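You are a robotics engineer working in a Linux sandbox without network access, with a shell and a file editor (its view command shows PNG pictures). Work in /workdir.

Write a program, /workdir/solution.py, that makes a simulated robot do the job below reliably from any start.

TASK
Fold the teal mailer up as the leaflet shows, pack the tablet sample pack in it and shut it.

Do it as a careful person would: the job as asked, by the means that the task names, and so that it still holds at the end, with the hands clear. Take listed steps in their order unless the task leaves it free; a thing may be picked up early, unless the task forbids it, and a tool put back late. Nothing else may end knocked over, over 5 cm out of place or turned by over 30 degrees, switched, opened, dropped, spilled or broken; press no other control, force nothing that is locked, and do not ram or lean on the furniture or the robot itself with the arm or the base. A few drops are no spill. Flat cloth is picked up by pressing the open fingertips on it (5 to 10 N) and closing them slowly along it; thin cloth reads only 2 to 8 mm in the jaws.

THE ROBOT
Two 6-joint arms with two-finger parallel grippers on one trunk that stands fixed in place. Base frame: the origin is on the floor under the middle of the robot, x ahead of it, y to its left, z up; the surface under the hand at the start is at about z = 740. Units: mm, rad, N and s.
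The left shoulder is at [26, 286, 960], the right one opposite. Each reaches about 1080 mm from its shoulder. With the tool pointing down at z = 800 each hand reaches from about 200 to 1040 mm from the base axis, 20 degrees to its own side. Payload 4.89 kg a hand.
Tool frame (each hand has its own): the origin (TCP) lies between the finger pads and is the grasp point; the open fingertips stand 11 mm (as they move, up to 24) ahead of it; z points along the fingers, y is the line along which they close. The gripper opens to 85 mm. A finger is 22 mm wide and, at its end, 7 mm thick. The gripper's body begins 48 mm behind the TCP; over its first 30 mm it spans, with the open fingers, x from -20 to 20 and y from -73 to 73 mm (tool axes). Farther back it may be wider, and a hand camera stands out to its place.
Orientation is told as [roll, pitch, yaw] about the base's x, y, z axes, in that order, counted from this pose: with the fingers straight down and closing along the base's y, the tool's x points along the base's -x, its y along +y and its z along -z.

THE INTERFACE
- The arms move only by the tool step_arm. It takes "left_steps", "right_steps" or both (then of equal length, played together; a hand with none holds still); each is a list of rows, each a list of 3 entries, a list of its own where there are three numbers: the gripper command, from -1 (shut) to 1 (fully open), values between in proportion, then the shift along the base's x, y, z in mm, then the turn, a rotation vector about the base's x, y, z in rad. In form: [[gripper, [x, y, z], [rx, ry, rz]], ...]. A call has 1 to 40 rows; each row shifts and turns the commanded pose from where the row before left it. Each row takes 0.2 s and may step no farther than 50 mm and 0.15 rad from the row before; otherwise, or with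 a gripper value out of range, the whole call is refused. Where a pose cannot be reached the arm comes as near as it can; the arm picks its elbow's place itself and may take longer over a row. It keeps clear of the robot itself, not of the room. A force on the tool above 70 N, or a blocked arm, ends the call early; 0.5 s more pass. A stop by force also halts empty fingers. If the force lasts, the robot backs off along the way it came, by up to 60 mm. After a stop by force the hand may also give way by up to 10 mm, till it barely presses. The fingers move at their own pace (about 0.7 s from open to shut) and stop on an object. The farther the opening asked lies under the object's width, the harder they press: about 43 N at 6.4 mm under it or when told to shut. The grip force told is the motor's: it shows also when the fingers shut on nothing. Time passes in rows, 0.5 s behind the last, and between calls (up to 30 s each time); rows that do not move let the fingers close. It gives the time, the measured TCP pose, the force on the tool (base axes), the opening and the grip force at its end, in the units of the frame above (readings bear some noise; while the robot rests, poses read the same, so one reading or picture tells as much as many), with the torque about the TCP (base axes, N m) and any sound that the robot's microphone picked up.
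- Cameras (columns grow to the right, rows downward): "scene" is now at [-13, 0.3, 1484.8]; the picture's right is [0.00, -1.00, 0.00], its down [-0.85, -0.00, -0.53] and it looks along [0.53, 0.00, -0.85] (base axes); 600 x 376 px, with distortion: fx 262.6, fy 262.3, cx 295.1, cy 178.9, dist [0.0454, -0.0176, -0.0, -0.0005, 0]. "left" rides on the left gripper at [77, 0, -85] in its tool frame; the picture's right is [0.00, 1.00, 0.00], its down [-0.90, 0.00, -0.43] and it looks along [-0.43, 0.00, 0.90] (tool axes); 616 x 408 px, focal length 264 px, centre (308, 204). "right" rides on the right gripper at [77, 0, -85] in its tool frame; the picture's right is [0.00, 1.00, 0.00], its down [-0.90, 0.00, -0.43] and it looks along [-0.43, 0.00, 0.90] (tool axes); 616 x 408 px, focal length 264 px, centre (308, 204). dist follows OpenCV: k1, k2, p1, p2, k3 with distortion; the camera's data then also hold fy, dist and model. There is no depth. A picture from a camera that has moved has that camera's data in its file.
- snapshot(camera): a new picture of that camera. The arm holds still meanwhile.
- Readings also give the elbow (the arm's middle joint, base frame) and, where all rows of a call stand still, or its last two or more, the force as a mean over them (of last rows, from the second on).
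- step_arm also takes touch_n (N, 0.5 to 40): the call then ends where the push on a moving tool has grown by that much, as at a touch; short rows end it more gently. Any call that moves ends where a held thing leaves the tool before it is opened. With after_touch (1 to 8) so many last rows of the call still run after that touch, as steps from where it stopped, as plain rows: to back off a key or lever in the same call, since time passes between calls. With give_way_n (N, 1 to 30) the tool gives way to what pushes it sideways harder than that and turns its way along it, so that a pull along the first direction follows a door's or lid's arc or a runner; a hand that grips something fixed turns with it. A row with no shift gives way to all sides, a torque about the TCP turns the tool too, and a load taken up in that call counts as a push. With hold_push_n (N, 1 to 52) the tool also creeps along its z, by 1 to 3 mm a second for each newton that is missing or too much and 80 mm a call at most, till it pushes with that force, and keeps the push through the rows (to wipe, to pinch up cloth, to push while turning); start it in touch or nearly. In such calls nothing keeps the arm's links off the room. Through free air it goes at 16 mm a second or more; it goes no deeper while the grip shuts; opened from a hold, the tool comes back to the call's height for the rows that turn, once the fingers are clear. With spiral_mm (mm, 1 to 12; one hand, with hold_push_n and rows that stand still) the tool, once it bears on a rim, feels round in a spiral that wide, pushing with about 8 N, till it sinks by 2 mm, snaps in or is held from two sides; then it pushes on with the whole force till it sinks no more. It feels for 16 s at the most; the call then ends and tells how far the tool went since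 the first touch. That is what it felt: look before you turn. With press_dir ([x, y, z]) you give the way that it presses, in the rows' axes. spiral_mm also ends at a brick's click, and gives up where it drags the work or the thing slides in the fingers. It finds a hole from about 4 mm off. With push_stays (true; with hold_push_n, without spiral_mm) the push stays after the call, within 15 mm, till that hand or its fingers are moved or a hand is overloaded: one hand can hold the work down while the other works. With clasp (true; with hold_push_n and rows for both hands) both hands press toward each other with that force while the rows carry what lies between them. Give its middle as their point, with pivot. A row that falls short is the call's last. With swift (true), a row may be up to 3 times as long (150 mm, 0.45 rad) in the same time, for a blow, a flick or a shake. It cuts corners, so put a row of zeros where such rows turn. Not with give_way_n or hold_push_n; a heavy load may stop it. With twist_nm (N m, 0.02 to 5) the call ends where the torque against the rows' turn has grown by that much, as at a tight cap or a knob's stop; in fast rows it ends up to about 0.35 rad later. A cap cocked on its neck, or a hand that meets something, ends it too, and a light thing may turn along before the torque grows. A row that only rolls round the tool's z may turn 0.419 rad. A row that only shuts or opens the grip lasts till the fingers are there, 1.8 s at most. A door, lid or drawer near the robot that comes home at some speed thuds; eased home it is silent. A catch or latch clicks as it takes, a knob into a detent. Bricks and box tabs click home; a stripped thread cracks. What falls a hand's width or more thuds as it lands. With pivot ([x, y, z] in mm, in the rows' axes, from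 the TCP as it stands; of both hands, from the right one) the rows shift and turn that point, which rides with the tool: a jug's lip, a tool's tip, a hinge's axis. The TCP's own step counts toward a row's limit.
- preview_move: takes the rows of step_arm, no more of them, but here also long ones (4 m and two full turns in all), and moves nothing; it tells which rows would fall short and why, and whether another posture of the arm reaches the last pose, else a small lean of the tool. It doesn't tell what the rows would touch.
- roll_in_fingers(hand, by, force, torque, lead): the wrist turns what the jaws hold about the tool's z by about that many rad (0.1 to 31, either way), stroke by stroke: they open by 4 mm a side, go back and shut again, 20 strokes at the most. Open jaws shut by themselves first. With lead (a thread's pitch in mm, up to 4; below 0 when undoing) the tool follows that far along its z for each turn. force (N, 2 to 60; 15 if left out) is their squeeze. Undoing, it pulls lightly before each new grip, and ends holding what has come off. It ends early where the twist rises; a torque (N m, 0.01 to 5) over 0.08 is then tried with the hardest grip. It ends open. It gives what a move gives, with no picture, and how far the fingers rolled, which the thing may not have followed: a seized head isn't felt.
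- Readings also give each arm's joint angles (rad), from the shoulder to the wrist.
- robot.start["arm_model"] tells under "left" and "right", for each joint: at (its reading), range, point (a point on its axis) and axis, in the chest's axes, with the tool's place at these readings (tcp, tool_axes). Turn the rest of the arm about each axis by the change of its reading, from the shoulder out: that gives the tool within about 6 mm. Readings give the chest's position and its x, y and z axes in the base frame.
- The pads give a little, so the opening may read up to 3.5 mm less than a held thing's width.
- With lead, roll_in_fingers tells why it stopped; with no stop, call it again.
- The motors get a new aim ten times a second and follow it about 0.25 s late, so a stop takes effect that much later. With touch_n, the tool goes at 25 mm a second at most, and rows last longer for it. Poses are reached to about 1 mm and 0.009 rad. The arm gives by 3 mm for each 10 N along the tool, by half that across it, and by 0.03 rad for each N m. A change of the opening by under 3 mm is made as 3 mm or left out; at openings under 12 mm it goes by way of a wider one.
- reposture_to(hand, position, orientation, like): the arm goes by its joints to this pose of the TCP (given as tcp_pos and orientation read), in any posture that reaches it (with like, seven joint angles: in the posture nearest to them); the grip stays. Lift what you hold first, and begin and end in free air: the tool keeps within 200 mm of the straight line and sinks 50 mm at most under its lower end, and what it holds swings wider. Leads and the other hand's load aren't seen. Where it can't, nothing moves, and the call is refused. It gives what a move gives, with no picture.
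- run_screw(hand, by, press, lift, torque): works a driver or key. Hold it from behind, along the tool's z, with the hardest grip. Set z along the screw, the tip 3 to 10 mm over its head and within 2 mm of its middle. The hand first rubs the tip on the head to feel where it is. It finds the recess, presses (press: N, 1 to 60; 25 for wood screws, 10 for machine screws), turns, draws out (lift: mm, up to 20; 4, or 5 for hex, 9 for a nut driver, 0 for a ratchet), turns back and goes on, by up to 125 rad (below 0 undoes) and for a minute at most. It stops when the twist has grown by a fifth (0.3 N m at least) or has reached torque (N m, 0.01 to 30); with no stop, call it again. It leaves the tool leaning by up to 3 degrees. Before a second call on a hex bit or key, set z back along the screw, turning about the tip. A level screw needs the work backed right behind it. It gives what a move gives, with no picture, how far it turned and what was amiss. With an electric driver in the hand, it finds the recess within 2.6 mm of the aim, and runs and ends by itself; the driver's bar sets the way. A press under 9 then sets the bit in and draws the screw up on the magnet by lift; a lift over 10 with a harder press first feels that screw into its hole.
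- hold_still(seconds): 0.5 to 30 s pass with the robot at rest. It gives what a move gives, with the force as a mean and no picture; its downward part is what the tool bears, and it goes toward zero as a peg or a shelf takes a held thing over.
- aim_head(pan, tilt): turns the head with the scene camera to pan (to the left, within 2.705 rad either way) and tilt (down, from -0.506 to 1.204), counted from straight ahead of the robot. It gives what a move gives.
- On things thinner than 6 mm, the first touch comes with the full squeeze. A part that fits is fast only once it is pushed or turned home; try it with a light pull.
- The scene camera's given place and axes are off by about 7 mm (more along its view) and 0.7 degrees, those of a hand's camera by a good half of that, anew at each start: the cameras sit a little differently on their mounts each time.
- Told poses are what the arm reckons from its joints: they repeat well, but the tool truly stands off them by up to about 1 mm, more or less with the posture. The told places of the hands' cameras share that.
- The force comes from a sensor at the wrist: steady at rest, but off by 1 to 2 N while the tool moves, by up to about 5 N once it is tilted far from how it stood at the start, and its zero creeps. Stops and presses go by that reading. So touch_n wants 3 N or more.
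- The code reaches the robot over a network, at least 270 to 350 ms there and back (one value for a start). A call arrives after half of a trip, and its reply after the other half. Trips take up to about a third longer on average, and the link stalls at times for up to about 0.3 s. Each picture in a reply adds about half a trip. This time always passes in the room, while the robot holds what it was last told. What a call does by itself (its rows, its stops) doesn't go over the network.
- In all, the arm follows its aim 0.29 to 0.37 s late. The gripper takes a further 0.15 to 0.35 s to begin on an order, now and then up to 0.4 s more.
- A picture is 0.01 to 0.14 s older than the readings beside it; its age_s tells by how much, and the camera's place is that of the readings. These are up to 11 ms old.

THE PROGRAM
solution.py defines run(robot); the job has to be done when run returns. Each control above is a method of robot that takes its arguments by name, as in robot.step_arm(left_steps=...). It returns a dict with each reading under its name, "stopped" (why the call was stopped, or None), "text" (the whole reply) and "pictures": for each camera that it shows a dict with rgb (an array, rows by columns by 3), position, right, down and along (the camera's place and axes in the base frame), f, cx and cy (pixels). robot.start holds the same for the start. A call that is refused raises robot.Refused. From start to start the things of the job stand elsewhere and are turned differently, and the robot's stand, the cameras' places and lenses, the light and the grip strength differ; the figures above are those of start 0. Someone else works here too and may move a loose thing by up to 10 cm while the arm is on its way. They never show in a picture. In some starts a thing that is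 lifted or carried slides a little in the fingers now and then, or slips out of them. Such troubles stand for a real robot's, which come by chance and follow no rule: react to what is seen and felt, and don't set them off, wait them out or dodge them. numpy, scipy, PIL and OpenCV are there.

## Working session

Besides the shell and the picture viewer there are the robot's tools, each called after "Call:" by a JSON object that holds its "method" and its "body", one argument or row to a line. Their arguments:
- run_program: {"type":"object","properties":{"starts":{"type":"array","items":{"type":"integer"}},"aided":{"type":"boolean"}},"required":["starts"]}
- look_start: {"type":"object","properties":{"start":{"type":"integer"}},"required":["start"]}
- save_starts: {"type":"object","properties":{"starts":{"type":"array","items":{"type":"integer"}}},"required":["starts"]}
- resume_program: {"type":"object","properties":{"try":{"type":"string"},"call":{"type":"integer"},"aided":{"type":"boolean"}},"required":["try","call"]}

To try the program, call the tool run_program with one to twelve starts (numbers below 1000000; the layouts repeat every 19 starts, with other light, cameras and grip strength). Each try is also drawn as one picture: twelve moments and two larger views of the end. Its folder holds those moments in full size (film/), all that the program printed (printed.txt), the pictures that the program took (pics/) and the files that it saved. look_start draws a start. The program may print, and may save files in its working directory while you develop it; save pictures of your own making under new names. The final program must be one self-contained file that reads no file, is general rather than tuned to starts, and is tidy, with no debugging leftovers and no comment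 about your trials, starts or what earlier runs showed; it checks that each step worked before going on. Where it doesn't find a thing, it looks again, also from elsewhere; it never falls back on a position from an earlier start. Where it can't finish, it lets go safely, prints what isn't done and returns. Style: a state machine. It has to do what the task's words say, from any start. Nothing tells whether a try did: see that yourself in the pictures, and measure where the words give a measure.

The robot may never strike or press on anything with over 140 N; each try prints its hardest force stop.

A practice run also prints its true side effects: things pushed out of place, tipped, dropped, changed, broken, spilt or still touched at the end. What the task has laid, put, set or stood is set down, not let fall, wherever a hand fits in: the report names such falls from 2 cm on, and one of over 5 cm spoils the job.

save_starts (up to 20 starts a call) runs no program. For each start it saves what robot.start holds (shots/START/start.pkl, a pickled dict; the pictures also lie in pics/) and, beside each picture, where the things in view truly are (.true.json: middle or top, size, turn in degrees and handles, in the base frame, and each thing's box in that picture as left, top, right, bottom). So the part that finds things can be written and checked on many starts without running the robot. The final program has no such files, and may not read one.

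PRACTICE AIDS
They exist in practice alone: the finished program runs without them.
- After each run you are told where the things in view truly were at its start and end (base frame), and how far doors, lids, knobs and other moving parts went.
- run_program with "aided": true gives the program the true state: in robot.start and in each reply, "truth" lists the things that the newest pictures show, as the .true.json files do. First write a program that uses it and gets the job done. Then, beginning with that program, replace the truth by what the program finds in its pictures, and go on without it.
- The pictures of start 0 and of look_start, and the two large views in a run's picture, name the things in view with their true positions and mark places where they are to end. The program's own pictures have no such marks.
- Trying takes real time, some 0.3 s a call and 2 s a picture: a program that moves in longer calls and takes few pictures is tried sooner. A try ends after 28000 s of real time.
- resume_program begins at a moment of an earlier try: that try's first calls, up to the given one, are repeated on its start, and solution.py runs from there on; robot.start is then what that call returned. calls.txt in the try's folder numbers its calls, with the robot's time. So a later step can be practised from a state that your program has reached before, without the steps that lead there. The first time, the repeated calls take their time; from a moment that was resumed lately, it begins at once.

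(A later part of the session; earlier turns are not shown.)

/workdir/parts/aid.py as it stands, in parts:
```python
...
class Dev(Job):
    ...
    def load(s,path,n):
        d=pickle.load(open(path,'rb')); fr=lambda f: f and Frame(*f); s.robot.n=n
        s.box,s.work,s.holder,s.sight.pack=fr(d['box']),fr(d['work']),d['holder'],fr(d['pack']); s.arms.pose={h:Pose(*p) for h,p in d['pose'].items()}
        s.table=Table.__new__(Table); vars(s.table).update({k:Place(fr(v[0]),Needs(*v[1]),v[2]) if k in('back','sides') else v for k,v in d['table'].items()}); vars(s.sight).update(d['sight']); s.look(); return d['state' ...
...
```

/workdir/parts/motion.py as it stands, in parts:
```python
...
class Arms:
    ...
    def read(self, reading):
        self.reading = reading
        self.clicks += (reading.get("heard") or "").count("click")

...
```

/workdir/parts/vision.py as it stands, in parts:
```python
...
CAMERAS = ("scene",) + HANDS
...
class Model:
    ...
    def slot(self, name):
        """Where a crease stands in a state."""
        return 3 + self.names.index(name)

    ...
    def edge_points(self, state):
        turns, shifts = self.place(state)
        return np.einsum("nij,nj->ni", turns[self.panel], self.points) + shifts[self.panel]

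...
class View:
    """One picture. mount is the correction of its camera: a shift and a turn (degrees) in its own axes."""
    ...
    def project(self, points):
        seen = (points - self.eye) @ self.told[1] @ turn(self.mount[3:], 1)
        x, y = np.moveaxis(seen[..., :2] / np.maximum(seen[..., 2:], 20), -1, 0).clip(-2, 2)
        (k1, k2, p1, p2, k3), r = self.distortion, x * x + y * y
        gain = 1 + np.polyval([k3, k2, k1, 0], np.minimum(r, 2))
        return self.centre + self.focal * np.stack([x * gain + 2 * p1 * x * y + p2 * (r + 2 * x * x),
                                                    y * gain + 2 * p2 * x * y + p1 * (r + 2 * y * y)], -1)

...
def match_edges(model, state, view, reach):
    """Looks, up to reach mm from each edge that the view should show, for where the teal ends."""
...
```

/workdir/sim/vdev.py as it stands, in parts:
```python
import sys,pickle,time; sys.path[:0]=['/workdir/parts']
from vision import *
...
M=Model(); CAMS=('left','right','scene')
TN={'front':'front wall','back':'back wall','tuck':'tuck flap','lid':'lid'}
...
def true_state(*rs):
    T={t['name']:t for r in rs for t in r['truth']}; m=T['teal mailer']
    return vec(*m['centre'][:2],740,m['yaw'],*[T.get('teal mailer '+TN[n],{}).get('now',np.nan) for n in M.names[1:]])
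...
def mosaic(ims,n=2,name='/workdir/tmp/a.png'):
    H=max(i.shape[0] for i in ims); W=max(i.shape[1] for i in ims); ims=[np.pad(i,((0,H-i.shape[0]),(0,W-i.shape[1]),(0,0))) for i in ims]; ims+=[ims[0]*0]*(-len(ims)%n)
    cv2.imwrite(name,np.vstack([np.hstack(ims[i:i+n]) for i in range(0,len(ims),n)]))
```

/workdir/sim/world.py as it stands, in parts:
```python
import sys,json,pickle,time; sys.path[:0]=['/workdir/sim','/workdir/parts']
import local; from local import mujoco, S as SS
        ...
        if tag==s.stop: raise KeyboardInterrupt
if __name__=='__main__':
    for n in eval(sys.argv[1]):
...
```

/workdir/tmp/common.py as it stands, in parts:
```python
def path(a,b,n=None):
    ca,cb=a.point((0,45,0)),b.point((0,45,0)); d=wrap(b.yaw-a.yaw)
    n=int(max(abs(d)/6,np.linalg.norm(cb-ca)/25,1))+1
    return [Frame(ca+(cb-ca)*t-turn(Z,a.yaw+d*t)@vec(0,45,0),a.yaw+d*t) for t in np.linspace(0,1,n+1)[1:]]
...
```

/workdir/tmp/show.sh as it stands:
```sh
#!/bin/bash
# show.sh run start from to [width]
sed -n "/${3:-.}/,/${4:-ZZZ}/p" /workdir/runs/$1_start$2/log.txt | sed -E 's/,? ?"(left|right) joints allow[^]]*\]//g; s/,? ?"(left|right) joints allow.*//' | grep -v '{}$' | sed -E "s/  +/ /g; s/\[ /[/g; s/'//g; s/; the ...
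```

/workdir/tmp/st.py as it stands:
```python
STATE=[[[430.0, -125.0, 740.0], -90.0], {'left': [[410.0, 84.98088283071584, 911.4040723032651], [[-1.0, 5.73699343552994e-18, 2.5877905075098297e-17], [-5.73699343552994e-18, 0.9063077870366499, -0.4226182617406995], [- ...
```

```bash
cd /workdir; cat runs/028_start1/pics/238_scene.json | head -c 900; echo; cat > sim/looks.py <<'EOF'
import sys,pickle,time,json,glob; sys.path[:0]=['/workdir/parts','/workdir/sim']
from vdev import *
from PIL import Image
SH={'front':'F','back':'B','lid':'lid','tuck':'tuck'}
def short(n): return SH.get(n) or n[0].upper()+''.join(w[0] for w in n.split()[1:])
def records(run):
    out=[]
    with open('/workdir/runs/%s/looks.pkl'%run,'rb') as f:
        while True:
            try: r=pickle.load(f); r['run']=run; out.append(r)
            except EOFError: return out
def picture(run,cam,call):
    b='/workdir/runs/%s/pics/%03d_%s'%(run,call,cam); d=json.load(open(b+'.json')); d['rgb']=np.array(Image.open(b+'.png').convert('RGB')); return d
def angles(r): T=r['truth']; return {n:T['teal mailer '+v]['now'] for n,v in TN.items() if 'now' in T.get('teal mailer '+v,{})}
def truth_state(r,fallback):
    s=fallback.copy(); m=r['truth'].get('teal mailer')
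    if m: s[[0,1,3]]=*m['centre'][:2],m['yaw']
    for n,a in angles(r).items(): s[M.slot(n)]=a
    return s
def vws(r,mounts): return [View(c,picture(r['run'],c,n),mounts[CAMERAS.index(c)]) for c,n in r['shots']]
EOF
python - <<'EOF'
import sys; sys.path[:0]=['/workdir/sim']
from looks import *
for s in (0,1,4,9,10,12):
    R=records('028_start%d'%s); print(s,len(R),Counter(r['kind'] for r in R))
R=records('028_start1')
for r in R: print(r['kind'],r['tag'],r['shots'],round(r.get('cpu',0),1))
print(R[5]['truth']['teal mailer'])
EOF
```

```text
{"position": [-17.4, -5.8, 1481.0], "right": [-0.0842, -0.9964, 0.0], "down": [-0.8731, 0.0738, -0.4818], "along": [0.4801, -0.0406, -0.8763], "f": 312.1, "cx": 295.1, "cy": 178.9, "fy": 311.7, "dist": [0.0454, -0.0176, -0.0, -0.0005, 0], "model": "radial", "age_s": 0.022}
0 40 Counter({'look': 31, 'pack': 7, 'calibrate': 2})
1 42 Counter({'look': 33, 'pack': 7, 'calibrate': 2})
4 37 Counter({'look': 30, 'pack': 5, 'calibrate': 2})
9 42 Counter({'look': 33, 'pack': 7, 'calibrate': 2})
10 19 Counter({'look': 13, 'pack': 4, 'calibrate': 2})
12 45 Counter({'look': 34, 'pack': 9, 'calibrate': 2})
calibrate =survey [('scene', 2)] 0
calibrate =survey [('scene', 2), ('scene', 4), ('left', 5), ('right', 6), ('scene', 8), ('left', 9), ('right', 10)] 0
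pack =survey [('scene', 8), ('left', 9), ('right', 10)] 0
pack =park_pack [('scene', 8), ('left', 9), ('right', 10)] 0
pack =park_pack [('scene', 12), ('left', 13)] 0
look =park_pack [('scene', 18), ('left', 19), ('right', 20)] 1.0
pack =park_pack [('scene', 18), ('left', 19), ('right', 20)] 0
look =front_wall [('scene', 22), ('left', 23), ('right', 24)] 2.2
look =front_wall [('scene', 36), ('left', 37), ('right', 38)] 1.6
pack =park_pack [('scene', 36), ('left', 37), ('right', 38)] 0
look =turn_blank [('scene', 41), ('left', 42)] 0.7
look =turn_blank [('scene', 46), ('left', 47), ('right', 48)] 1.1
look =back_wall [('scene', 50), ('left', 51), ('right', 52)] 1.9
look =back_wall [('scene', 64), ('left', 65), ('right', 66)] 3.1
look =ears right [('scene', 69), ('left', 70)] 1.8
look =ears right [('scene', 74), ('left', 75), ('right', 76)] 2.3
look =ears right [('scene', 82), ('left', 83), ('right', 84)] 5.9
look =ears left [('scene', 88), ('right', 89)] 0.8
look =ears left [('scene', 92), ('left', 93), ('right', 94)] 2.1
look =ears left [('scene', 100), ('left', 101), ('right', 102)] 5.8
look =straighten [('scene', 104), ('left', 105), ('right', 106)] 2.4
look =straighten [('scene', 110), ('left', 111), ('right', 112)] 2.9
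look =side left [('scene', 114), ('left', 115), ('right', 116)] 2.6
look =side left [('scene', 127), ('left', 128), ('right', 129)] 2.9
look =side right [('scene', 133), ('left', 134)] 1.9
look =side right [('scene', 137), ('left', 138), ('right', 139)] 2.2
look =side right [('scene', 150), ('left', 151), ('right', 152)] 2.5
look =pack [('scene', 156), ('right', 157)] 0.8
pack =pack [('scene', 156), ('right', 157)] 0
pack =pack [('scene', 160), ('left', 161)] 0
look =pack [('scene', 166), ('left', 167), ('right', 168)] 1.0
look =wing left [('scene', 171), ('right', 172)] 1.8
look =wing left [('scene', 175), ('left', 176), ('right', 177)] 1.7
look =wing left [('scene', 181), ('left', 182), ('right', 183)] 3.6
look =wing right [('scene', 187), ('left', 188)] 0.9
look =wing right [('scene', 191), ('left', 192), ('right', 193)] 2.1
look =wing right [('scene', 197), ('left', 198), ('right', 199)] 4.6
look =tuck [('scene', 203), ('right', 204)] 0.8
look =tuck [('scene', 209), ('left', 210), ('right', 211)] 3.6
look =shut [('scene', 220), ('left', 221), ('right', 222)] 4.1
look =shut [('scene', 230), ('left', 231), ('right', 232)] 2.8
look =shut [('scene', 240), ('left', 241), ('right', 242)] 3.9
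{'name': 'teal mailer', 'centre': [445.0, -94.0, 741.0], 'size': [186.0, 113.0, 3.0], 'yaw': 177.0, 'tilt': 0, 'foot_top_z': [740.0, 743.0]}
```

```bash
cd /workdir; for s in 0 9; do echo "== $s"; tmp/show.sh 028 $s . "=tuck" 150 | grep -E "see|HELP|=[a-z_]+ " | grep -E "see|HELP|^[0-9. ]*=" | cut -c1-110| sed -E 's/ l\[.*//' ; done
```

```text
== 0
=survey #0
 see scene [6.2 8.6] 0.2 238 4 
 see scene [0.1 0.3] 0.4 238 4 
 see scene [0.1 0.3] 0.4 238 4 
 see left [0.1 0.3] 0.4 240 0 
 see right [0.1 0.3] 0.4 238 3 
 see scene [0.1 0.3] 0.4 238 4 
 see left [0.1 0.3] 0.4 219 5 
 see right [0.1 0.3] 0.4 233 6 
 12.7 =park_pack #10
 see 1 [-0.3 0.1] 0.4 684 11 
 35.3 =park_pack #20
 35.3 =front_wall #20
 see 2 [-0.6 0.7] 0.3 343 70 
 see 1 [-0.1 -0.6] 0.6 708 22 Lfe -0/-6 Rfe 1/-6
 93.7 =park_pack #43
 93.7 =turn_blank #43
 see 1 [-1.3 -0.7] 0.5 268 15 Lfe -0/-6 Rfe 0/-6
 see 1 [-0. -1.6] 0.6 343 23 F 82/89 Lfe -0/-6 Rfe 0/-6
111.7 =back_wall #53
 see 1 [0. -1.] 0.7 341 20 Lfe -0/-6 Rfe 0/-6
 see 2 [0.2 -0.6] 1.0 649 77 Lfe -1/-6 Rfe -0/-6
168.7 =ears right #71
 see 2 [-0.1 -1.4] 1.1 253 29 Lfe -1/-6 Rfe -0/-6
 see 1 [-0.2 -1.6] 0.7 384 34 Lfe -1/-6 Rfe -0/-6
 see 1 [-0.3 -1.4] 0.6 408 23 Lfe -1/-6
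215.2 =ears left #89
 see 1 [-0.2 0.1] 0.6 278 18 Lfe -1/-6
 see 2 [0.4 -0.1] 0.2 372 43 Lfe -1/-6
 see 1 [-0.7 0.2] 0.3 392 33 Lfe 0/87
 HELPED left front ear
262.0 =straighten #107
 see 1 [-0. -0.7] 0.8 397 36 
 see 1 [-0.1 -0.2] 0.9 394 35 
281.6 =side left #117
 see 2 [-0.3 -0.6] 0.1 391 41 
 see 2 [-1.7 -0.4] 1.2 330 48 Lt 86/93 Li 94/86 Rbe 90/84
317.8 =side right #134
 see 1 [-1.7 -4.4] 1.1 261 22 Lt 86/93 Li 94/86 Rfe 95/87 Rbe 92/84
 HELPED pose None
 see 2 [-0.4 -0.9] 0.6 406 41 Lt 86/93 Li 94/86
 see 2 [0.1 -1.7] 0.1 362 48 Lt 86/93 Li 94/86 Rt 86/93 Ri 94/86
371.9 =pack #157
 see 2 [0.2 -1.5] 0.6 302 40 Lt 86/93 Li 94/86 Rt 86/93 Ri 94/86
 see 1 [-1.1 -1.8] 0.4 662 39 Lt 86/93 Li 94/87 Rt 86/93 Ri 94/86
418.4 =pack #173
418.4 =wing left #173
 see 2 [-1. -2.8] 1.4 241 54 Lt 86/93 Li 94/87 Rt 86/93 Ri 94/86
 see 2 [-0.9 -1.3] 0.2 386 61 Lt 86/93 Li 94/87 Rt 86/93 Ri 94/86
 see 2 [-1.4 -1. ] 0.9 383 51 Lt 86/93 Li 94/87 Rt 86/93 Ri 94/86
450.8 =wing right #188
 see 2 [-1.3 -4.3] 0.3 270 26 Lw 101/96 Lt 86/93 Li 94/87 Rt 86/93 Ri 94/86
 HELPED pose None
 see 2 [-0.7 -1.6] 0.6 364 52 Lt 86/92 Li 94/87 Rt 86/93 Ri 94/86
 see 2 [-0.5 -1. ] 0.8 388 54 Lt 86/92 Li 94/87 Rt 86/93 Ri 94/86
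491.0 =tuck #204
 see 2 [0.1 -1.3] 0.8 312 56 Lt 86/92 Rw 120/94 Rt 86/93 Ri 94/87
 HELPED right wing
 see 2 [0.9 -1.6] 0.8 286 87 tuck 30/42 Lt 86/92 Li 94/87 Rt 86/93 Ri 94/87
 HELPED tuck
525.0 =shut #216
 see 1 [-0.1 -0.9] 0.7 629 57 lid 84/90 Lt 86/92 Li 94/87 Rt 86/93 Ri 94/87
== 9
=survey #0
 see scene [5.3 -2.5] 0.3 239 2 
 see scene [0.9 0.2] 0.8 239 2 
 see scene [0.9 0.2] 0.8 239 2 
 see left [0.9 0.2] 0.8 217 19 
 see right [0.9 0.2] 0.8 226 4 
 see scene [0.9 0.2] 0.8 239 2 
 see left [0.9 0.2] 0.8 218 3 
 see right [0.9 0.2] 0.8 214 5 
 11.8 =park_pack #10
 see 1 [0.8 0.1] 0.7 667 10 
 40.2 =park_pack #20
 40.2 =front_wall #20
 see 2 [0.3 1.1] 0.6 305 44 
 see 1 [0.4 -0.1] 0.0 647 54 Lfe -0/-8 Rfe 0/-8
 90.0 =park_pack #38
 90.0 =turn_blank #38
 see 1 [-0.1 -0.4] 0.0 205 20 Lfe -0/-8 Rfe 0/-8
 see 1 [0. -1.6] 0.4 332 27 F 82/90 Lfe -0/-8 Rfe -0/-8
109.5 =back_wall #48
 see 1 [-0.5 -1.7] 0.4 341 14 Lfe -0/-8 Rfe -0/-8
 see 2 [0.3 0.4] 0.5 619 82 Lfe -1/-7 Rfe -0/-7
166.8 =ears right #66
 see 1 [-0.3 -0.4] 0.6 214 5 Lfe -1/-7 Rfe -0/-7
 see 2 [-0.1 -1.4] 0.6 373 41 Lfe -1/-7 Rfe -0/-7
 see 1 [0.4 -0.6] 0.7 392 36 Lfe -1/-7
215.0 =ears left #84
 see 1 [-0.9 0.1] 0.7 249 14 Lfe -1/-7
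 see 2 [0.4 -0. ] 0.0 385 52 Lfe -1/-7
 see 2 [0.6 -0.5] 0.1 411 44 
261.6 =straighten #102
 see 2 [0.7 -0.6] 0.2 404 47 
 see 2 [-0. 0.] 0.2 396 53 
284.2 =side left #112
 see 2 [0.1 -0.2] 0.3 399 51 
 see 2 [-0.9 -0.7] 0.8 368 56 Lt 86/93 Li 94/86 Rbe 90/85
325.1 =side right #129
 see 1 [-1.3 -3. ] 0.8 262 21 Lt 86/93 Li 94/86 Rfe 92/87 Rbe 90/85
 see 1 [-0.7 -0.9] 0.3 426 42 Lt 86/93 Li 94/86
 see 2 [0.1 -1.4] 0.7 364 42 Lt 86/93 Li 94/86 Rt 86/93 Ri 94/86
380.4 =pack #152
 see 1 [-0.5 -2.2] 0.9 291 19 Lt 86/93 Li 94/86 Rt 86/93 Ri 94/86
 see 1 [-0.3 -0.9] -0.2 653 50 Lt 86/93 Li 94/86 Rt 86/93 Ri 94/86
423.9 =pack #168
423.9 =wing left #168
 see 2 [-0.5 -3.6] -0.1 265 45 Lt 86/93 Li 94/86 Rt 86/93 Ri 94/86
 see 2 [-0.7 -1.9] 0.3 359 60 Lt 86/93 Li 94/86 Rt 86/93 Ri 94/86
 see 2 [-1.2 -0.8] 0.5 385 63 Lt 86/93 Li 94/86 Rt 86/93 Ri 94/86
456.3 =wing right #183
 see 2 [-1. -3.7] 0.9 278 38 Lw 101/96 Lt 86/93 Li 94/86 Rt 86/93 Ri 94/86
 see 2 [0.5 -0.9] 0.5 372 40 Lt 86/93 Li 94/86 Rt 86/93 Ri 94/87
 see 2 [0.5 -0.9] 0.3 368 57 Lt 86/93 Li 94/86 Rt 86/93 Ri 94/87
495.5 =tuck #199
 see 1 [-0.3 -1.9] 0.6 294 16 Lt 86/93 Rt 86/93 Ri 94/87
 see 2 [0.7 -1.3] 0.1 331 46 Lt 86/93 Li 94/86 Rw 101/96 Rt 86/93 Ri 94/87
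528.6 =shut #211
 see 2 [0.1 -1.1] -0.1 609 88 tuck 81/32 Lt 86/93 Li 94/86 Rw 101/96 Rt 86/93 Ri 94/87
 HELPED tuck
562.7 =shut #221
 see 1 [0.3 -1.5] 0.1 671 47 tuck 66/30 Lt 86/93 Li 94/86 Rw 101/96 Rt 86/93
 HELPED tuck
595.7 =shut #231
 see 1 [-0.3 -1.1] 0.4 663 45 tuck 66/30 Lt 86/93 Li 94/86 Rw 101/96 Rt 86/93
 HELPED tuck
626.9 =shut #241
```

```bash
cd /workdir; cat > sim/ov.py <<'EOF'
from looks import *
def crop(st,v,k=3,reach=2.5,pad=25):
    im=cv2.resize(v.rgb[:,:,::-1].astype('u1'),None,fx=k,fy=k,interpolation=cv2.INTER_CUBIC); e=match_edges(M,st,v,reach); P=v.project(M.edge_points(st)[e.index])
    for p,t,f,m in zip(P,e.target,e.found,e.missing):
        q=tuple(((p+.5)*k).astype(int).tolist())
        if f: cv2.line(im,q,tuple(((t+.5)*k).astype(int).tolist()),(255,255,255),1)
        cv2.circle(im,q,1,(0,255,255) if f else (0,0,255) if m else (255,0,255),-1)
    A=v.project(M.edge_points(st)); lo=np.maximum(A.min(0)-pad,0)*k; hi=np.minimum(A.max(0)+pad,v.rgb.shape[1::-1])*k
    return im[int(lo[1]):int(hi[1]),int(lo[0]):int(hi[0])]
def fitw(ims,W=640,H=520):
    return [cv2.resize(i,None,fx=min(W/i.shape[1],H/i.shape[0]),fy=min(W/i.shape[1],H/i.shape[0]),interpolation=cv2.INTER_AREA) for i in ims if i.size]
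if __name__=='__main__':
    ims=[]
    for a in sys.argv[2:]:
        run,call=a.split(':'); r=[r for r in records(run) if r['kind']=='look' and r['shots'][0][1]==int(call)][0]
        st=truth_state(r,r['after']) if sys.argv[1]=='t' else r['after']
        ims+=[crop(st,v,5 if v.camera=='scene' else 3) for v in vws(r,r['mounts'])]
    mosaic(fitw(ims),3)
EOF
cd sim; python ov.py t 028_start1:209 028_start1:197
```

```text
Traceback (most recent call last):
  File "/workdir/sim/ov.py", line 17, in <module>
    ims+=[crop(st,v,5 if v.camera=='scene' else 3) for v in vws(r,r['mounts'])]
                                                            ~~~^^^^^^^^^^^^^^^
  File "/workdir/sim/looks.py", line 20, in vws
    def vws(r,mounts): return [View(c,picture(r['run'],c,n),mounts[CAMERAS.index(c)]) for c,n in r['shots']]
                                      ~~~~~~~^^^^^^^^^^^^^^
  File "/workdir/sim/looks.py", line 13, in picture
    b='/workdir/runs/%s/pics/%03d_%s'%(run,call,cam); d=json.load(open(b+'.json')); d['rgb']=np.array(Image.open(b+'.png').convert('RGB')); return d
                                                                  ~~~~^^^^^^^^^^^
FileNotFoundError: [Errno 2] No such file or directory: '/workdir/runs/028_start1/pics/209_scene.json'
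```

View /workdir/tmp/a.png

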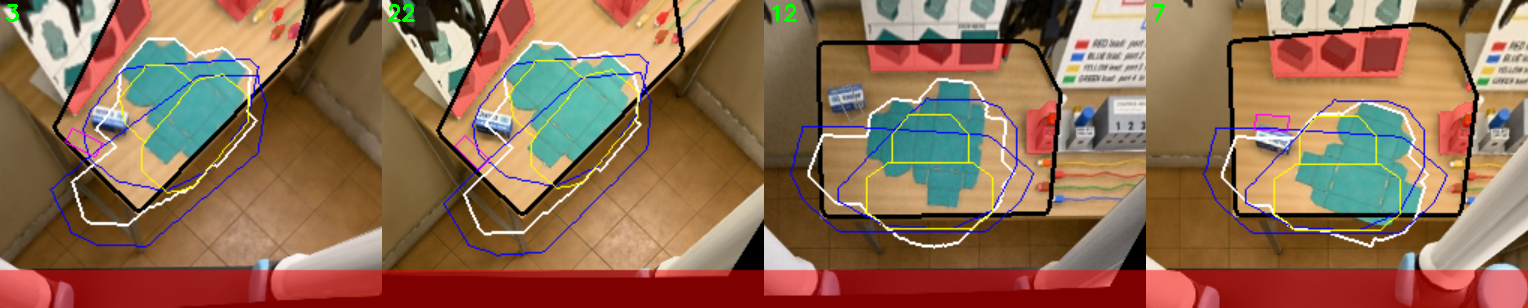

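```bash
cd /workdir; for s in 0 1 4 9 10 12; do echo $s $(ls runs/028_start$s/pics | grep png | sed 's/.png//; s/_scene/s/; s/_left/l/; s/_right/r/' | tr '\n' ' '); done; sed -n 1,14p runs/028_start1/calls.txt
```

```text
0 000l 000r 000s 002s 005s 006l 007r 009s 010l 011r 014s 015l 021s 022l 023r 026s 027r 028l 053s 054l 055r 059s 060l 065s 066l 067r 069s 070l 071r 089s 090l 091r 095s 096l 100s 101l 102r 110s 111l 112r 117s 118r 121s 122l 123r 130s 131l 132r 134s 135l 136r 140s 141l 142r 144s 145l 146r 159s 160l 161r 165s 166l 169s 170l 171r 183s 184l 185r 189s 190r 193s 194l 199s 200l 201r 204s 205r 208s 209l 210r 214s 215l 216r 220s 221l 224s 225l 226r 230s 231l 232r 236s 237r 242s 243l 244r 253s 254l 255r
1 000l 000r 000s 002s 005s 006l 007r 009s 010l 011r 014s 015l 022s 023l 024r 027s 028l 029r 047s 048l 049r 054s 055l 060s 061l 062r 064s 065l 066r 084s 085l 086r 090s 091l 095s 096l 097r 105s 106l 107r 112s 113r 116s 117l 118r 125s 126l 127r 129s 130l 131r 136s 137l 138r 140s 141l 142r 155s 156l 157r 161s 162l 165s 166l 167r 179s 180l 181r 185s 186r 189s 190l 195s 196l 197r 200s 201r 204s 205l 206r 210s 211l 212r 216s 217l 220s 221l 222r 226s 227l 228r 232s 233r 238s 239l 240r 250s 251l 252r 261s 262l 263r 271s 272l 273r
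4 000l 000r 000s 002s 005s 006l 007r 009s 010l 011r 014s 015l 022s 023l 024r 027s 028r 029l 046s 047l 048r 052s 053l 059s 060l 061r 063s 064l 065r 083s 084l 085r 089s 090l 093s 094l 095r 111s 112l 113r 117s 118l 122s 123l 124r 139s 140l 141r 144s 145l 149s 150l 151r 165s 166l 167r 170s 171l 174s 175l 176r 190s 191l 192r 195s 196l 200s 201l 202r 208s 209l 210r 214s 215r 218s 219l 220r 226s 227l 228r 230s 231l 232r 236s 237l 238r 240s 241l 242r 248s 249l 250r 253s 254r
9 000l 000r 000s 002s 005s 006l 007r 009s 010l 011r 014s 015l 022s 023l 024r 027s 028r 029l 047s 048l 049r 053s 054l 059s 060l 061r 063s 064l 065r 083s 084l 085r 089s 090l 094s 095l 096r 104s 105l 106r 111s 112r 115s 116l 117r 124s 125l 126r 128s 129l 130r 135s 136l 137r 139s 140l 141r 154s 155l 156r 160s 161l 164s 165l 166r 178s 179l 180r 184s 185r 188s 189l 194s 195l 196r 199s 200r 203s 204l 205r 209s 210l 211r 215s 216l 219s 220l 221r 225s 226l 227r 231s 232r 237s 238l 239r 248s 249l 250r 259s 260l 261r 269s 270l 271r
10 000l 000r 000s 002s 005s 006l 007r 009s 010l 011r 014s 015l 022s 023l 024r 027s 028r 029l 046s 047l 048r 051s 052r 053l 063s 064l 065r 068s 069r 070l 080s 081l 082r 085s 086r 087l 096s 097l 098r 100s 101r 102l 104s 105r 106l 108s 109r 110l 119s 120l 121r
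12 000l 000r 000s 002s 005s 006l 007r 009s 010l 011r 014s 015r 016l 041s 042l 043r 047s 048l 053s 054l 055r 057s 058l 059r 077s 078l 079r 083s 084l 088s 089l 090r 098s 099l 100r 105s 106r 109s 110l 111r 119s 120l 121r 123s 124l 125r 129s 130l 131r 133s 134l 135r 148s 149l 150r 154s 155l 158s 159l 160r 172s 173l 174r 178s 179r 182s 183l 190s 191l 192r 195s 196r 199s 200l 207s 208l 209r 212s 213r 216s 217l 222s 223l 224r 227s 228r 231s 232l 233r 237s 238l 239r 243s 244l 247s 248l 249r 253s 254l 255r 259s 260r 265s 266l 267r 278s 279l 280r
1 1.1 s step_arm
2 1.5 s snapshot
3 6.9 s step_arm
4 7.2 s snapshot
5 7.7 s snapshot
6 8.2 s snapshot
7 11.6 s step_arm
8 11.9 s snapshot
9 12.3 s snapshot
10 12.8 s snapshot
11 23.9 s step_arm
12 24.2 s snapshot
13 24.7 s snapshot
14 28.6 s step_arm
```

```bash
cd /workdir; python - <<'EOF'
import re
s=open('sim/looks.py').read()
s=s.replace("""    b='/workdir/runs/%s/pics/%03d_%s'%(run,call,cam); d=""","""    b=picmap(run)[call]; assert b.endswith(cam); d=""")
s=s.replace("def picture(","""import functools
@functools.cache
def picmap(run):
    calls=[int(l.split()[0]) for l in open('/workdir/runs/%s/calls.txt'%run) if 'snapshot' in l]
    pics=sorted(p[:-4] for p in glob.glob('/workdir/runs/%s/pics/*.png'%run) if '/000_' not in p); assert len(calls)==len(pics),(len(calls),len(pics))
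    return dict(zip(calls,pics))
def picture(""")
open('sim/looks.py','w').write(s)
EOF
cd sim; python ov.py t 028_start1:209 028_start1:197
```

```text
(no output)
```

View /workdir/tmp/a.png

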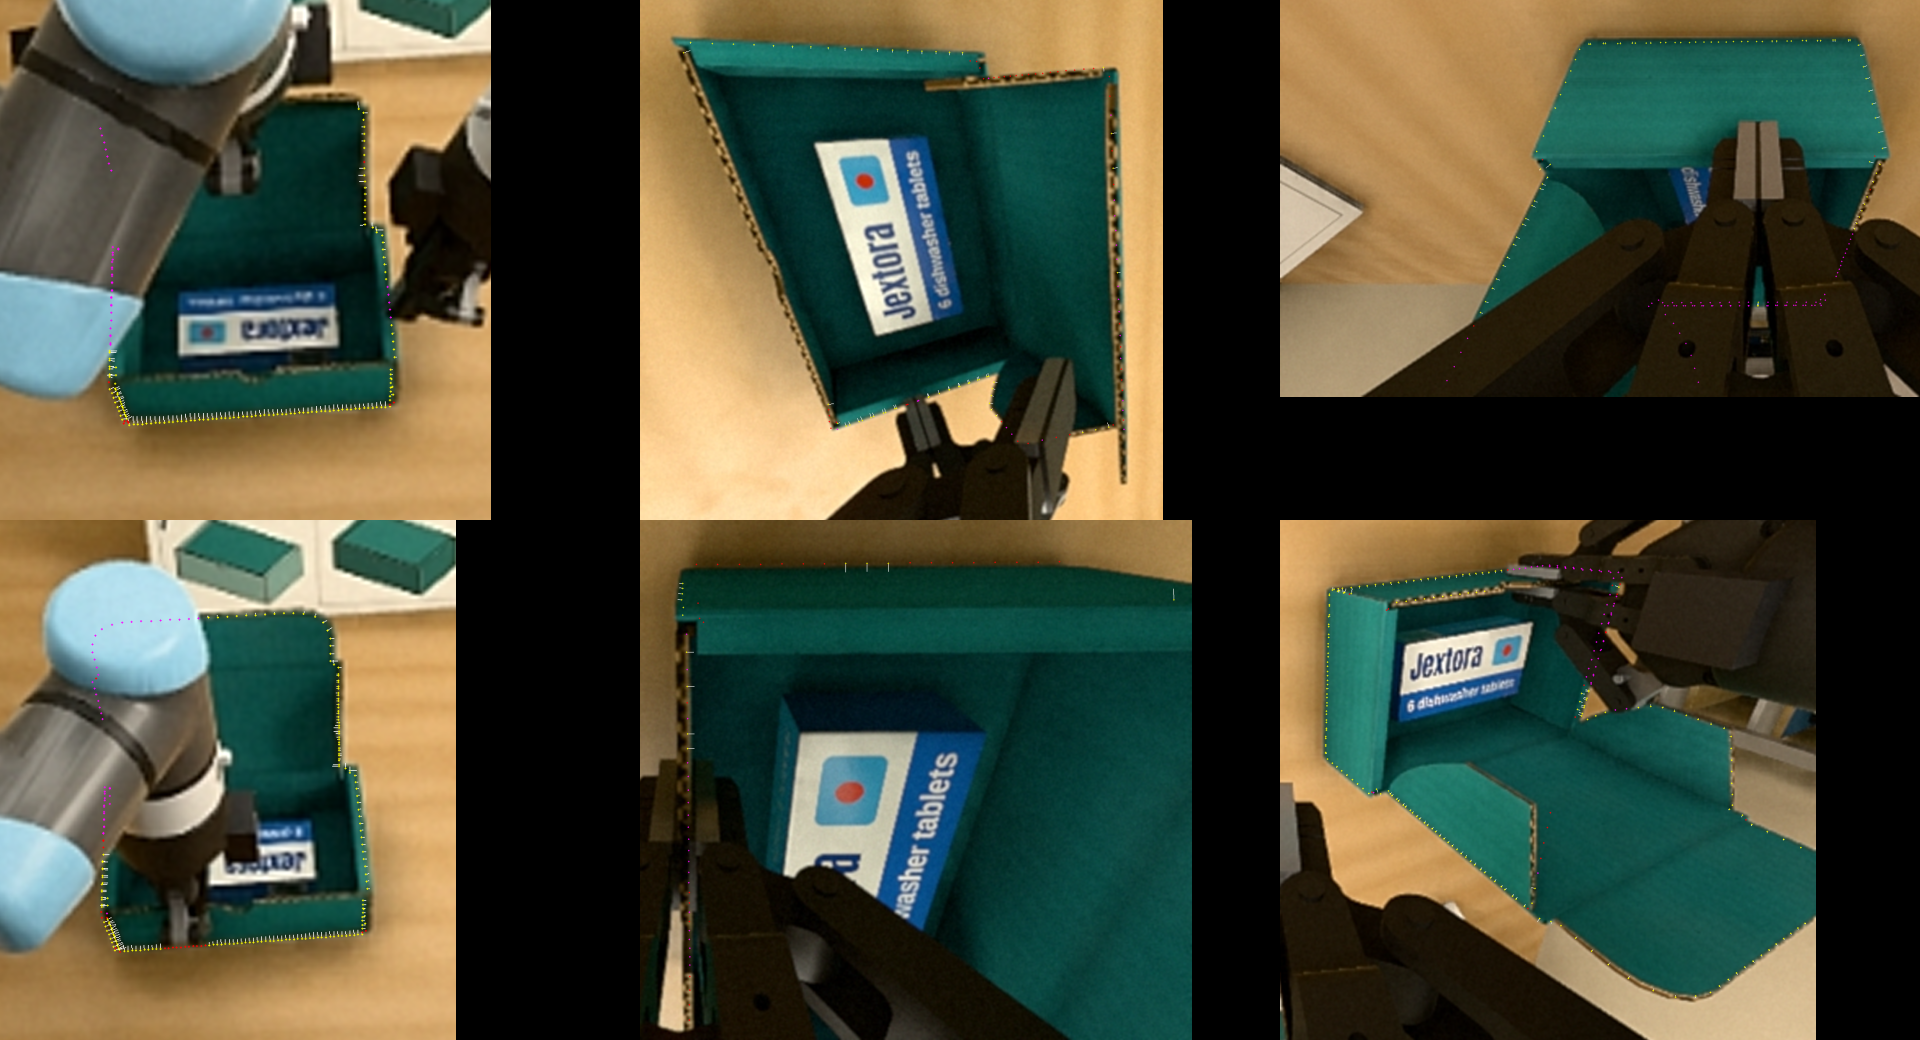

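```bash
cd /workdir/sim; cat > res.py <<'EOF'
from looks import *
from collections import defaultdict
# residuals at the true state, by edge, in mm
edge_id=[]
for i,(p,n) in enumerate(zip(M.panel,M.normals)): edge_id.append((short(M.names[p]) if p else 'base',tuple(np.round(n[:2],1)+0),bool(M.cut[i])))
acc=defaultdict(list); miss=defaultdict(lambda:[0,0])
for s in (0,1,9,12):
    last=None
    for r in records('028_start%d'%s):
        if r['kind']!='look' or 'teal mailer' not in r['truth'] or r['tag']=='=shut': continue
        st=truth_state(r,r['after']); st[2]=740
        if st[M.slot('left outer')]<80: continue
        for v in vws(r,r['mounts']):
            e=match_edges(M,st,v,5); P=M.edge_points(st)[e.index]
            d=((e.target-v.project(P))*e.normal).sum(1)*np.linalg.norm(P-v.eye,axis=1)/v.focal[0]
            for i,x,f,m in zip(e.index,d,e.found,e.missing):
                k=(v.camera=='scene',)+edge_id[i]
                if f: acc[k].append(x)
                miss[k][0]+=f; miss[k][1]+=m
for k in sorted(miss):
    if sum(miss[k])>60: print(*[tuple(map(float,x)) if isinstance(x,tuple) else x for x in k],miss[k][0],miss[k][1],np.round(np.percentile(acc[k],[25,50,75]),1) if acc[k] else '')
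EOF
python res.py
```

```text
False B (0.0, 1.0) True 73 28 [-0.6 -0.   0.9]
False B (1.0, 0.0) False 79 3 [-2.  -1.2 -0.4]
False F (0.0, -1.0) True 391 29 [-0.9 -0.5  0.2]
False Lfe (1.0, 0.0) False 141 55 [-2.8 -1.4 -0.3]
False Li (1.0, 0.0) False 188 68 [1.5 2.5 3.4]
False Lo (-1.0, 0.0) False 221 70 [-3.8 -2.9 -1.8]
False Lo (-1.0, 0.0) True 25 50 [-0.7  0.7  1.7]
False Lo (0.0, -1.0) True 237 38 [-1.4 -0.3  0.5]
False Lo (0.0, 1.0) True 163 4 [-1.1 -0.6 -0.3]
False Lo (1.0, 0.0) False 362 0 [-1.5 -1.  -0.5]
False Lt (1.0, 0.0) False 324 70 [-3.5 -2.  -1.1]
False Lw (-1.0, 0.0) True 209 22 [-1.4  0.1  0.6]
False Lw (-0.9, -0.5) True 135 11 [-1.2 -0.   0.7]
False Lw (-0.7, -0.7) True 118 7 [-1.3 -0.5  0.2]
False Lw (-0.3, 0.9) True 249 7 [-2.2 -0.9  0.2]
False Lw (1.0, 0.0) False 82 2 [-3.4 -2.2 -2. ]
False Rfe (-1.0, 0.0) False 213 61 [-2.9 -0.3  1.9]
False Rfe (0.1, -1.0) True 33 55 [-2.3 -0.9  0.5]
False Ri (-1.0, 0.0) False 160 12 [2.4 2.8 3.1]
False Ri (1.0, 0.0) True 99 9 [0.4 1.  2. ]
False Ro (-1.0, 0.0) False 608 0 [-0.9 -0.4  0.3]
False Ro (0.0, -1.0) True 383 29 [0.2 1.3 2.3]
False Ro (0.0, 1.0) True 352 11 [-0.7 -0.4  0. ]
False Ro (1.0, 0.0) False 230 13 [-3.1 -2.5 -2. ]
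False Ro (1.0, 0.0) True 34 63 [0.  0.8 1.8]
False Rt (-1.0, 0.0) False 249 21 [-3.1 -2.5 -1.6]
False Rw (-1.0, 0.0) False 121 5 [-1.9 -1.6 -1. ]
False Rw (0.3, 0.9) True 223 24 [-1.8 -0.7  0.4]
False Rw (0.7, -0.7) True 140 0 [-0.5  0.7  1.7]
False Rw (0.9, -0.5) True 184 0 [-0.6  0.3  1.2]
False Rw (1.0, 0.0) True 215 9 [-0.9 -0.2  1.5]
False base (-1.0, 0.0) False 755 0 [-2.3 -1.4 -0.8]
False base (0.0, -1.0) False 1291 368 [-2.1 -1.3 -0.8]
False base (0.0, -1.0) True 72 10 [-0.7  0.5  1.2]
False base (1.0, 0.0) False 792 0 [-0.9 -0.2  0.5]
False lid (-1.0, 0.0) False 149 53 [-3.7 -2.2 -1.2]
False lid (0.0, 1.0) False 59 12 [-3.2 -2.8  1. ]
False lid (0.0, 1.0) True 29 35 [-0.3  0.9  1.4]
False lid (1.0, 0.0) False 161 30 [-1.9 -1.5 -1. ]
False tuck (-1.0, 0.0) True 155 2 [-2.1 -1.  -0.2]
False tuck (0.0, 1.0) True 553 0 [-1.5 -0.5  1. ]
False tuck (1.0, 0.0) True 155 3 [-1.2 -0.7  0.9]
True B (1.0, 0.0) False 68 2 [-1.1  0.1  2.2]
True F (-1.0, 0.0) False 488 34 [-2.5 -1.2 -0.4]
True F (0.0, 1.0) False 1649 144 [-2.8 -2.2 -1.7]
True F (1.0, 0.0) False 378 13 [-0.6  0.2  1.1]
True Lfe (1.0, 0.0) False 326 5 [-2.7 -1.8 -0.8]
True Lo (-1.0, 0.0) False 603 49 [-3.  -2.2 -1.2]
True Lo (0.0, -1.0) True 377 24 [-3.2 -2.1 -1.3]
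True Lt (1.0, 0.0) False 760 47 [-2.7 -1.9 -1.1]
True Lw (-1.0, 0.0) True 137 4 [-3.3 -2.2 -1.1]
True Lw (-0.9, -0.5) True 98 0 [-3.7 -2.3 -1.4]
True Lw (-0.7, -0.7) True 72 4 [-3.4 -2.3 -1.6]
True Lw (-0.3, 0.9) True 172 7 [0.  0.5 1.1]
True Rfe (-1.0, 0.0) False 77 1 [-1.  -0.6 -0.2]
True Ri (0.0, -1.0) True 86 0 [0.1 0.6 1.9]
True Ri (0.0, 1.0) True 64 0 [-1.6 -0.2  0.9]
True Ri (1.0, 0.0) True 146 0 [0.6 1.5 2.6]
True Ro (0.0, -1.0) True 186 1 [-1.1 -0.3  1.3]
True Ro (0.0, 1.0) True 60 4 [-0.8  0.3  0.9]
True Ro (1.0, 0.0) False 151 10 [-0.8 -0.2  0.2]
True Rt (-1.0, 0.0) False 623 14 [-0.8  0.2  1. ]
True Rw (0.3, 0.9) True 205 10 [-0.2  0.5  1.1]
True Rw (0.7, -0.7) True 85 0 [-1.3 -0.2  1.1]
True Rw (0.9, -0.5) True 105 2 [-1.5  0.2  1.5]
True Rw (1.0, 0.0) True 141 10 [-1.1  0.8  1.8]
True base (-1.0, 0.0) False 87 53 [-2.8 -1.8 -0.7]
True base (0.0, -1.0) False 1594 143 [-2.8 -2.2 -1.7]
True base (0.0, -1.0) True 106 12 [-1.  -0.4  0.6]
True base (1.0, 0.0) False 181 17 [-2.3 -1.6 -0.4]
True lid (-1.0, 0.0) False 49 53 [-4.5 -2.5  0.9]
True lid (0.0, 1.0) True 59 11 [-1.5  0.1  0.8]
True lid (1.0, 0.0) False 145 44 [-3.9 -1.2 -0.1]
True tuck (-1.0, 0.0) True 128 3 [-3.6 -2.5 -1.2]
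True tuck (-0.9, 0.4) True 64 1 [-2.4 -1.7 -0.3]
True tuck (-0.4, 0.9) True 64 0 [-0.4  0.3  1.1]
True tuck (0.0, 1.0) True 669 17 [-0.5  0.3  0.9]
True tuck (0.4, 0.9) True 84 0 [-0.5  0.4  1.1]
True tuck (0.9, 0.4) True 84 2 [-0.4  0.   1.4]
True tuck (1.0, 0.0) True 164 3 [-1.   0.6  1.8]
```

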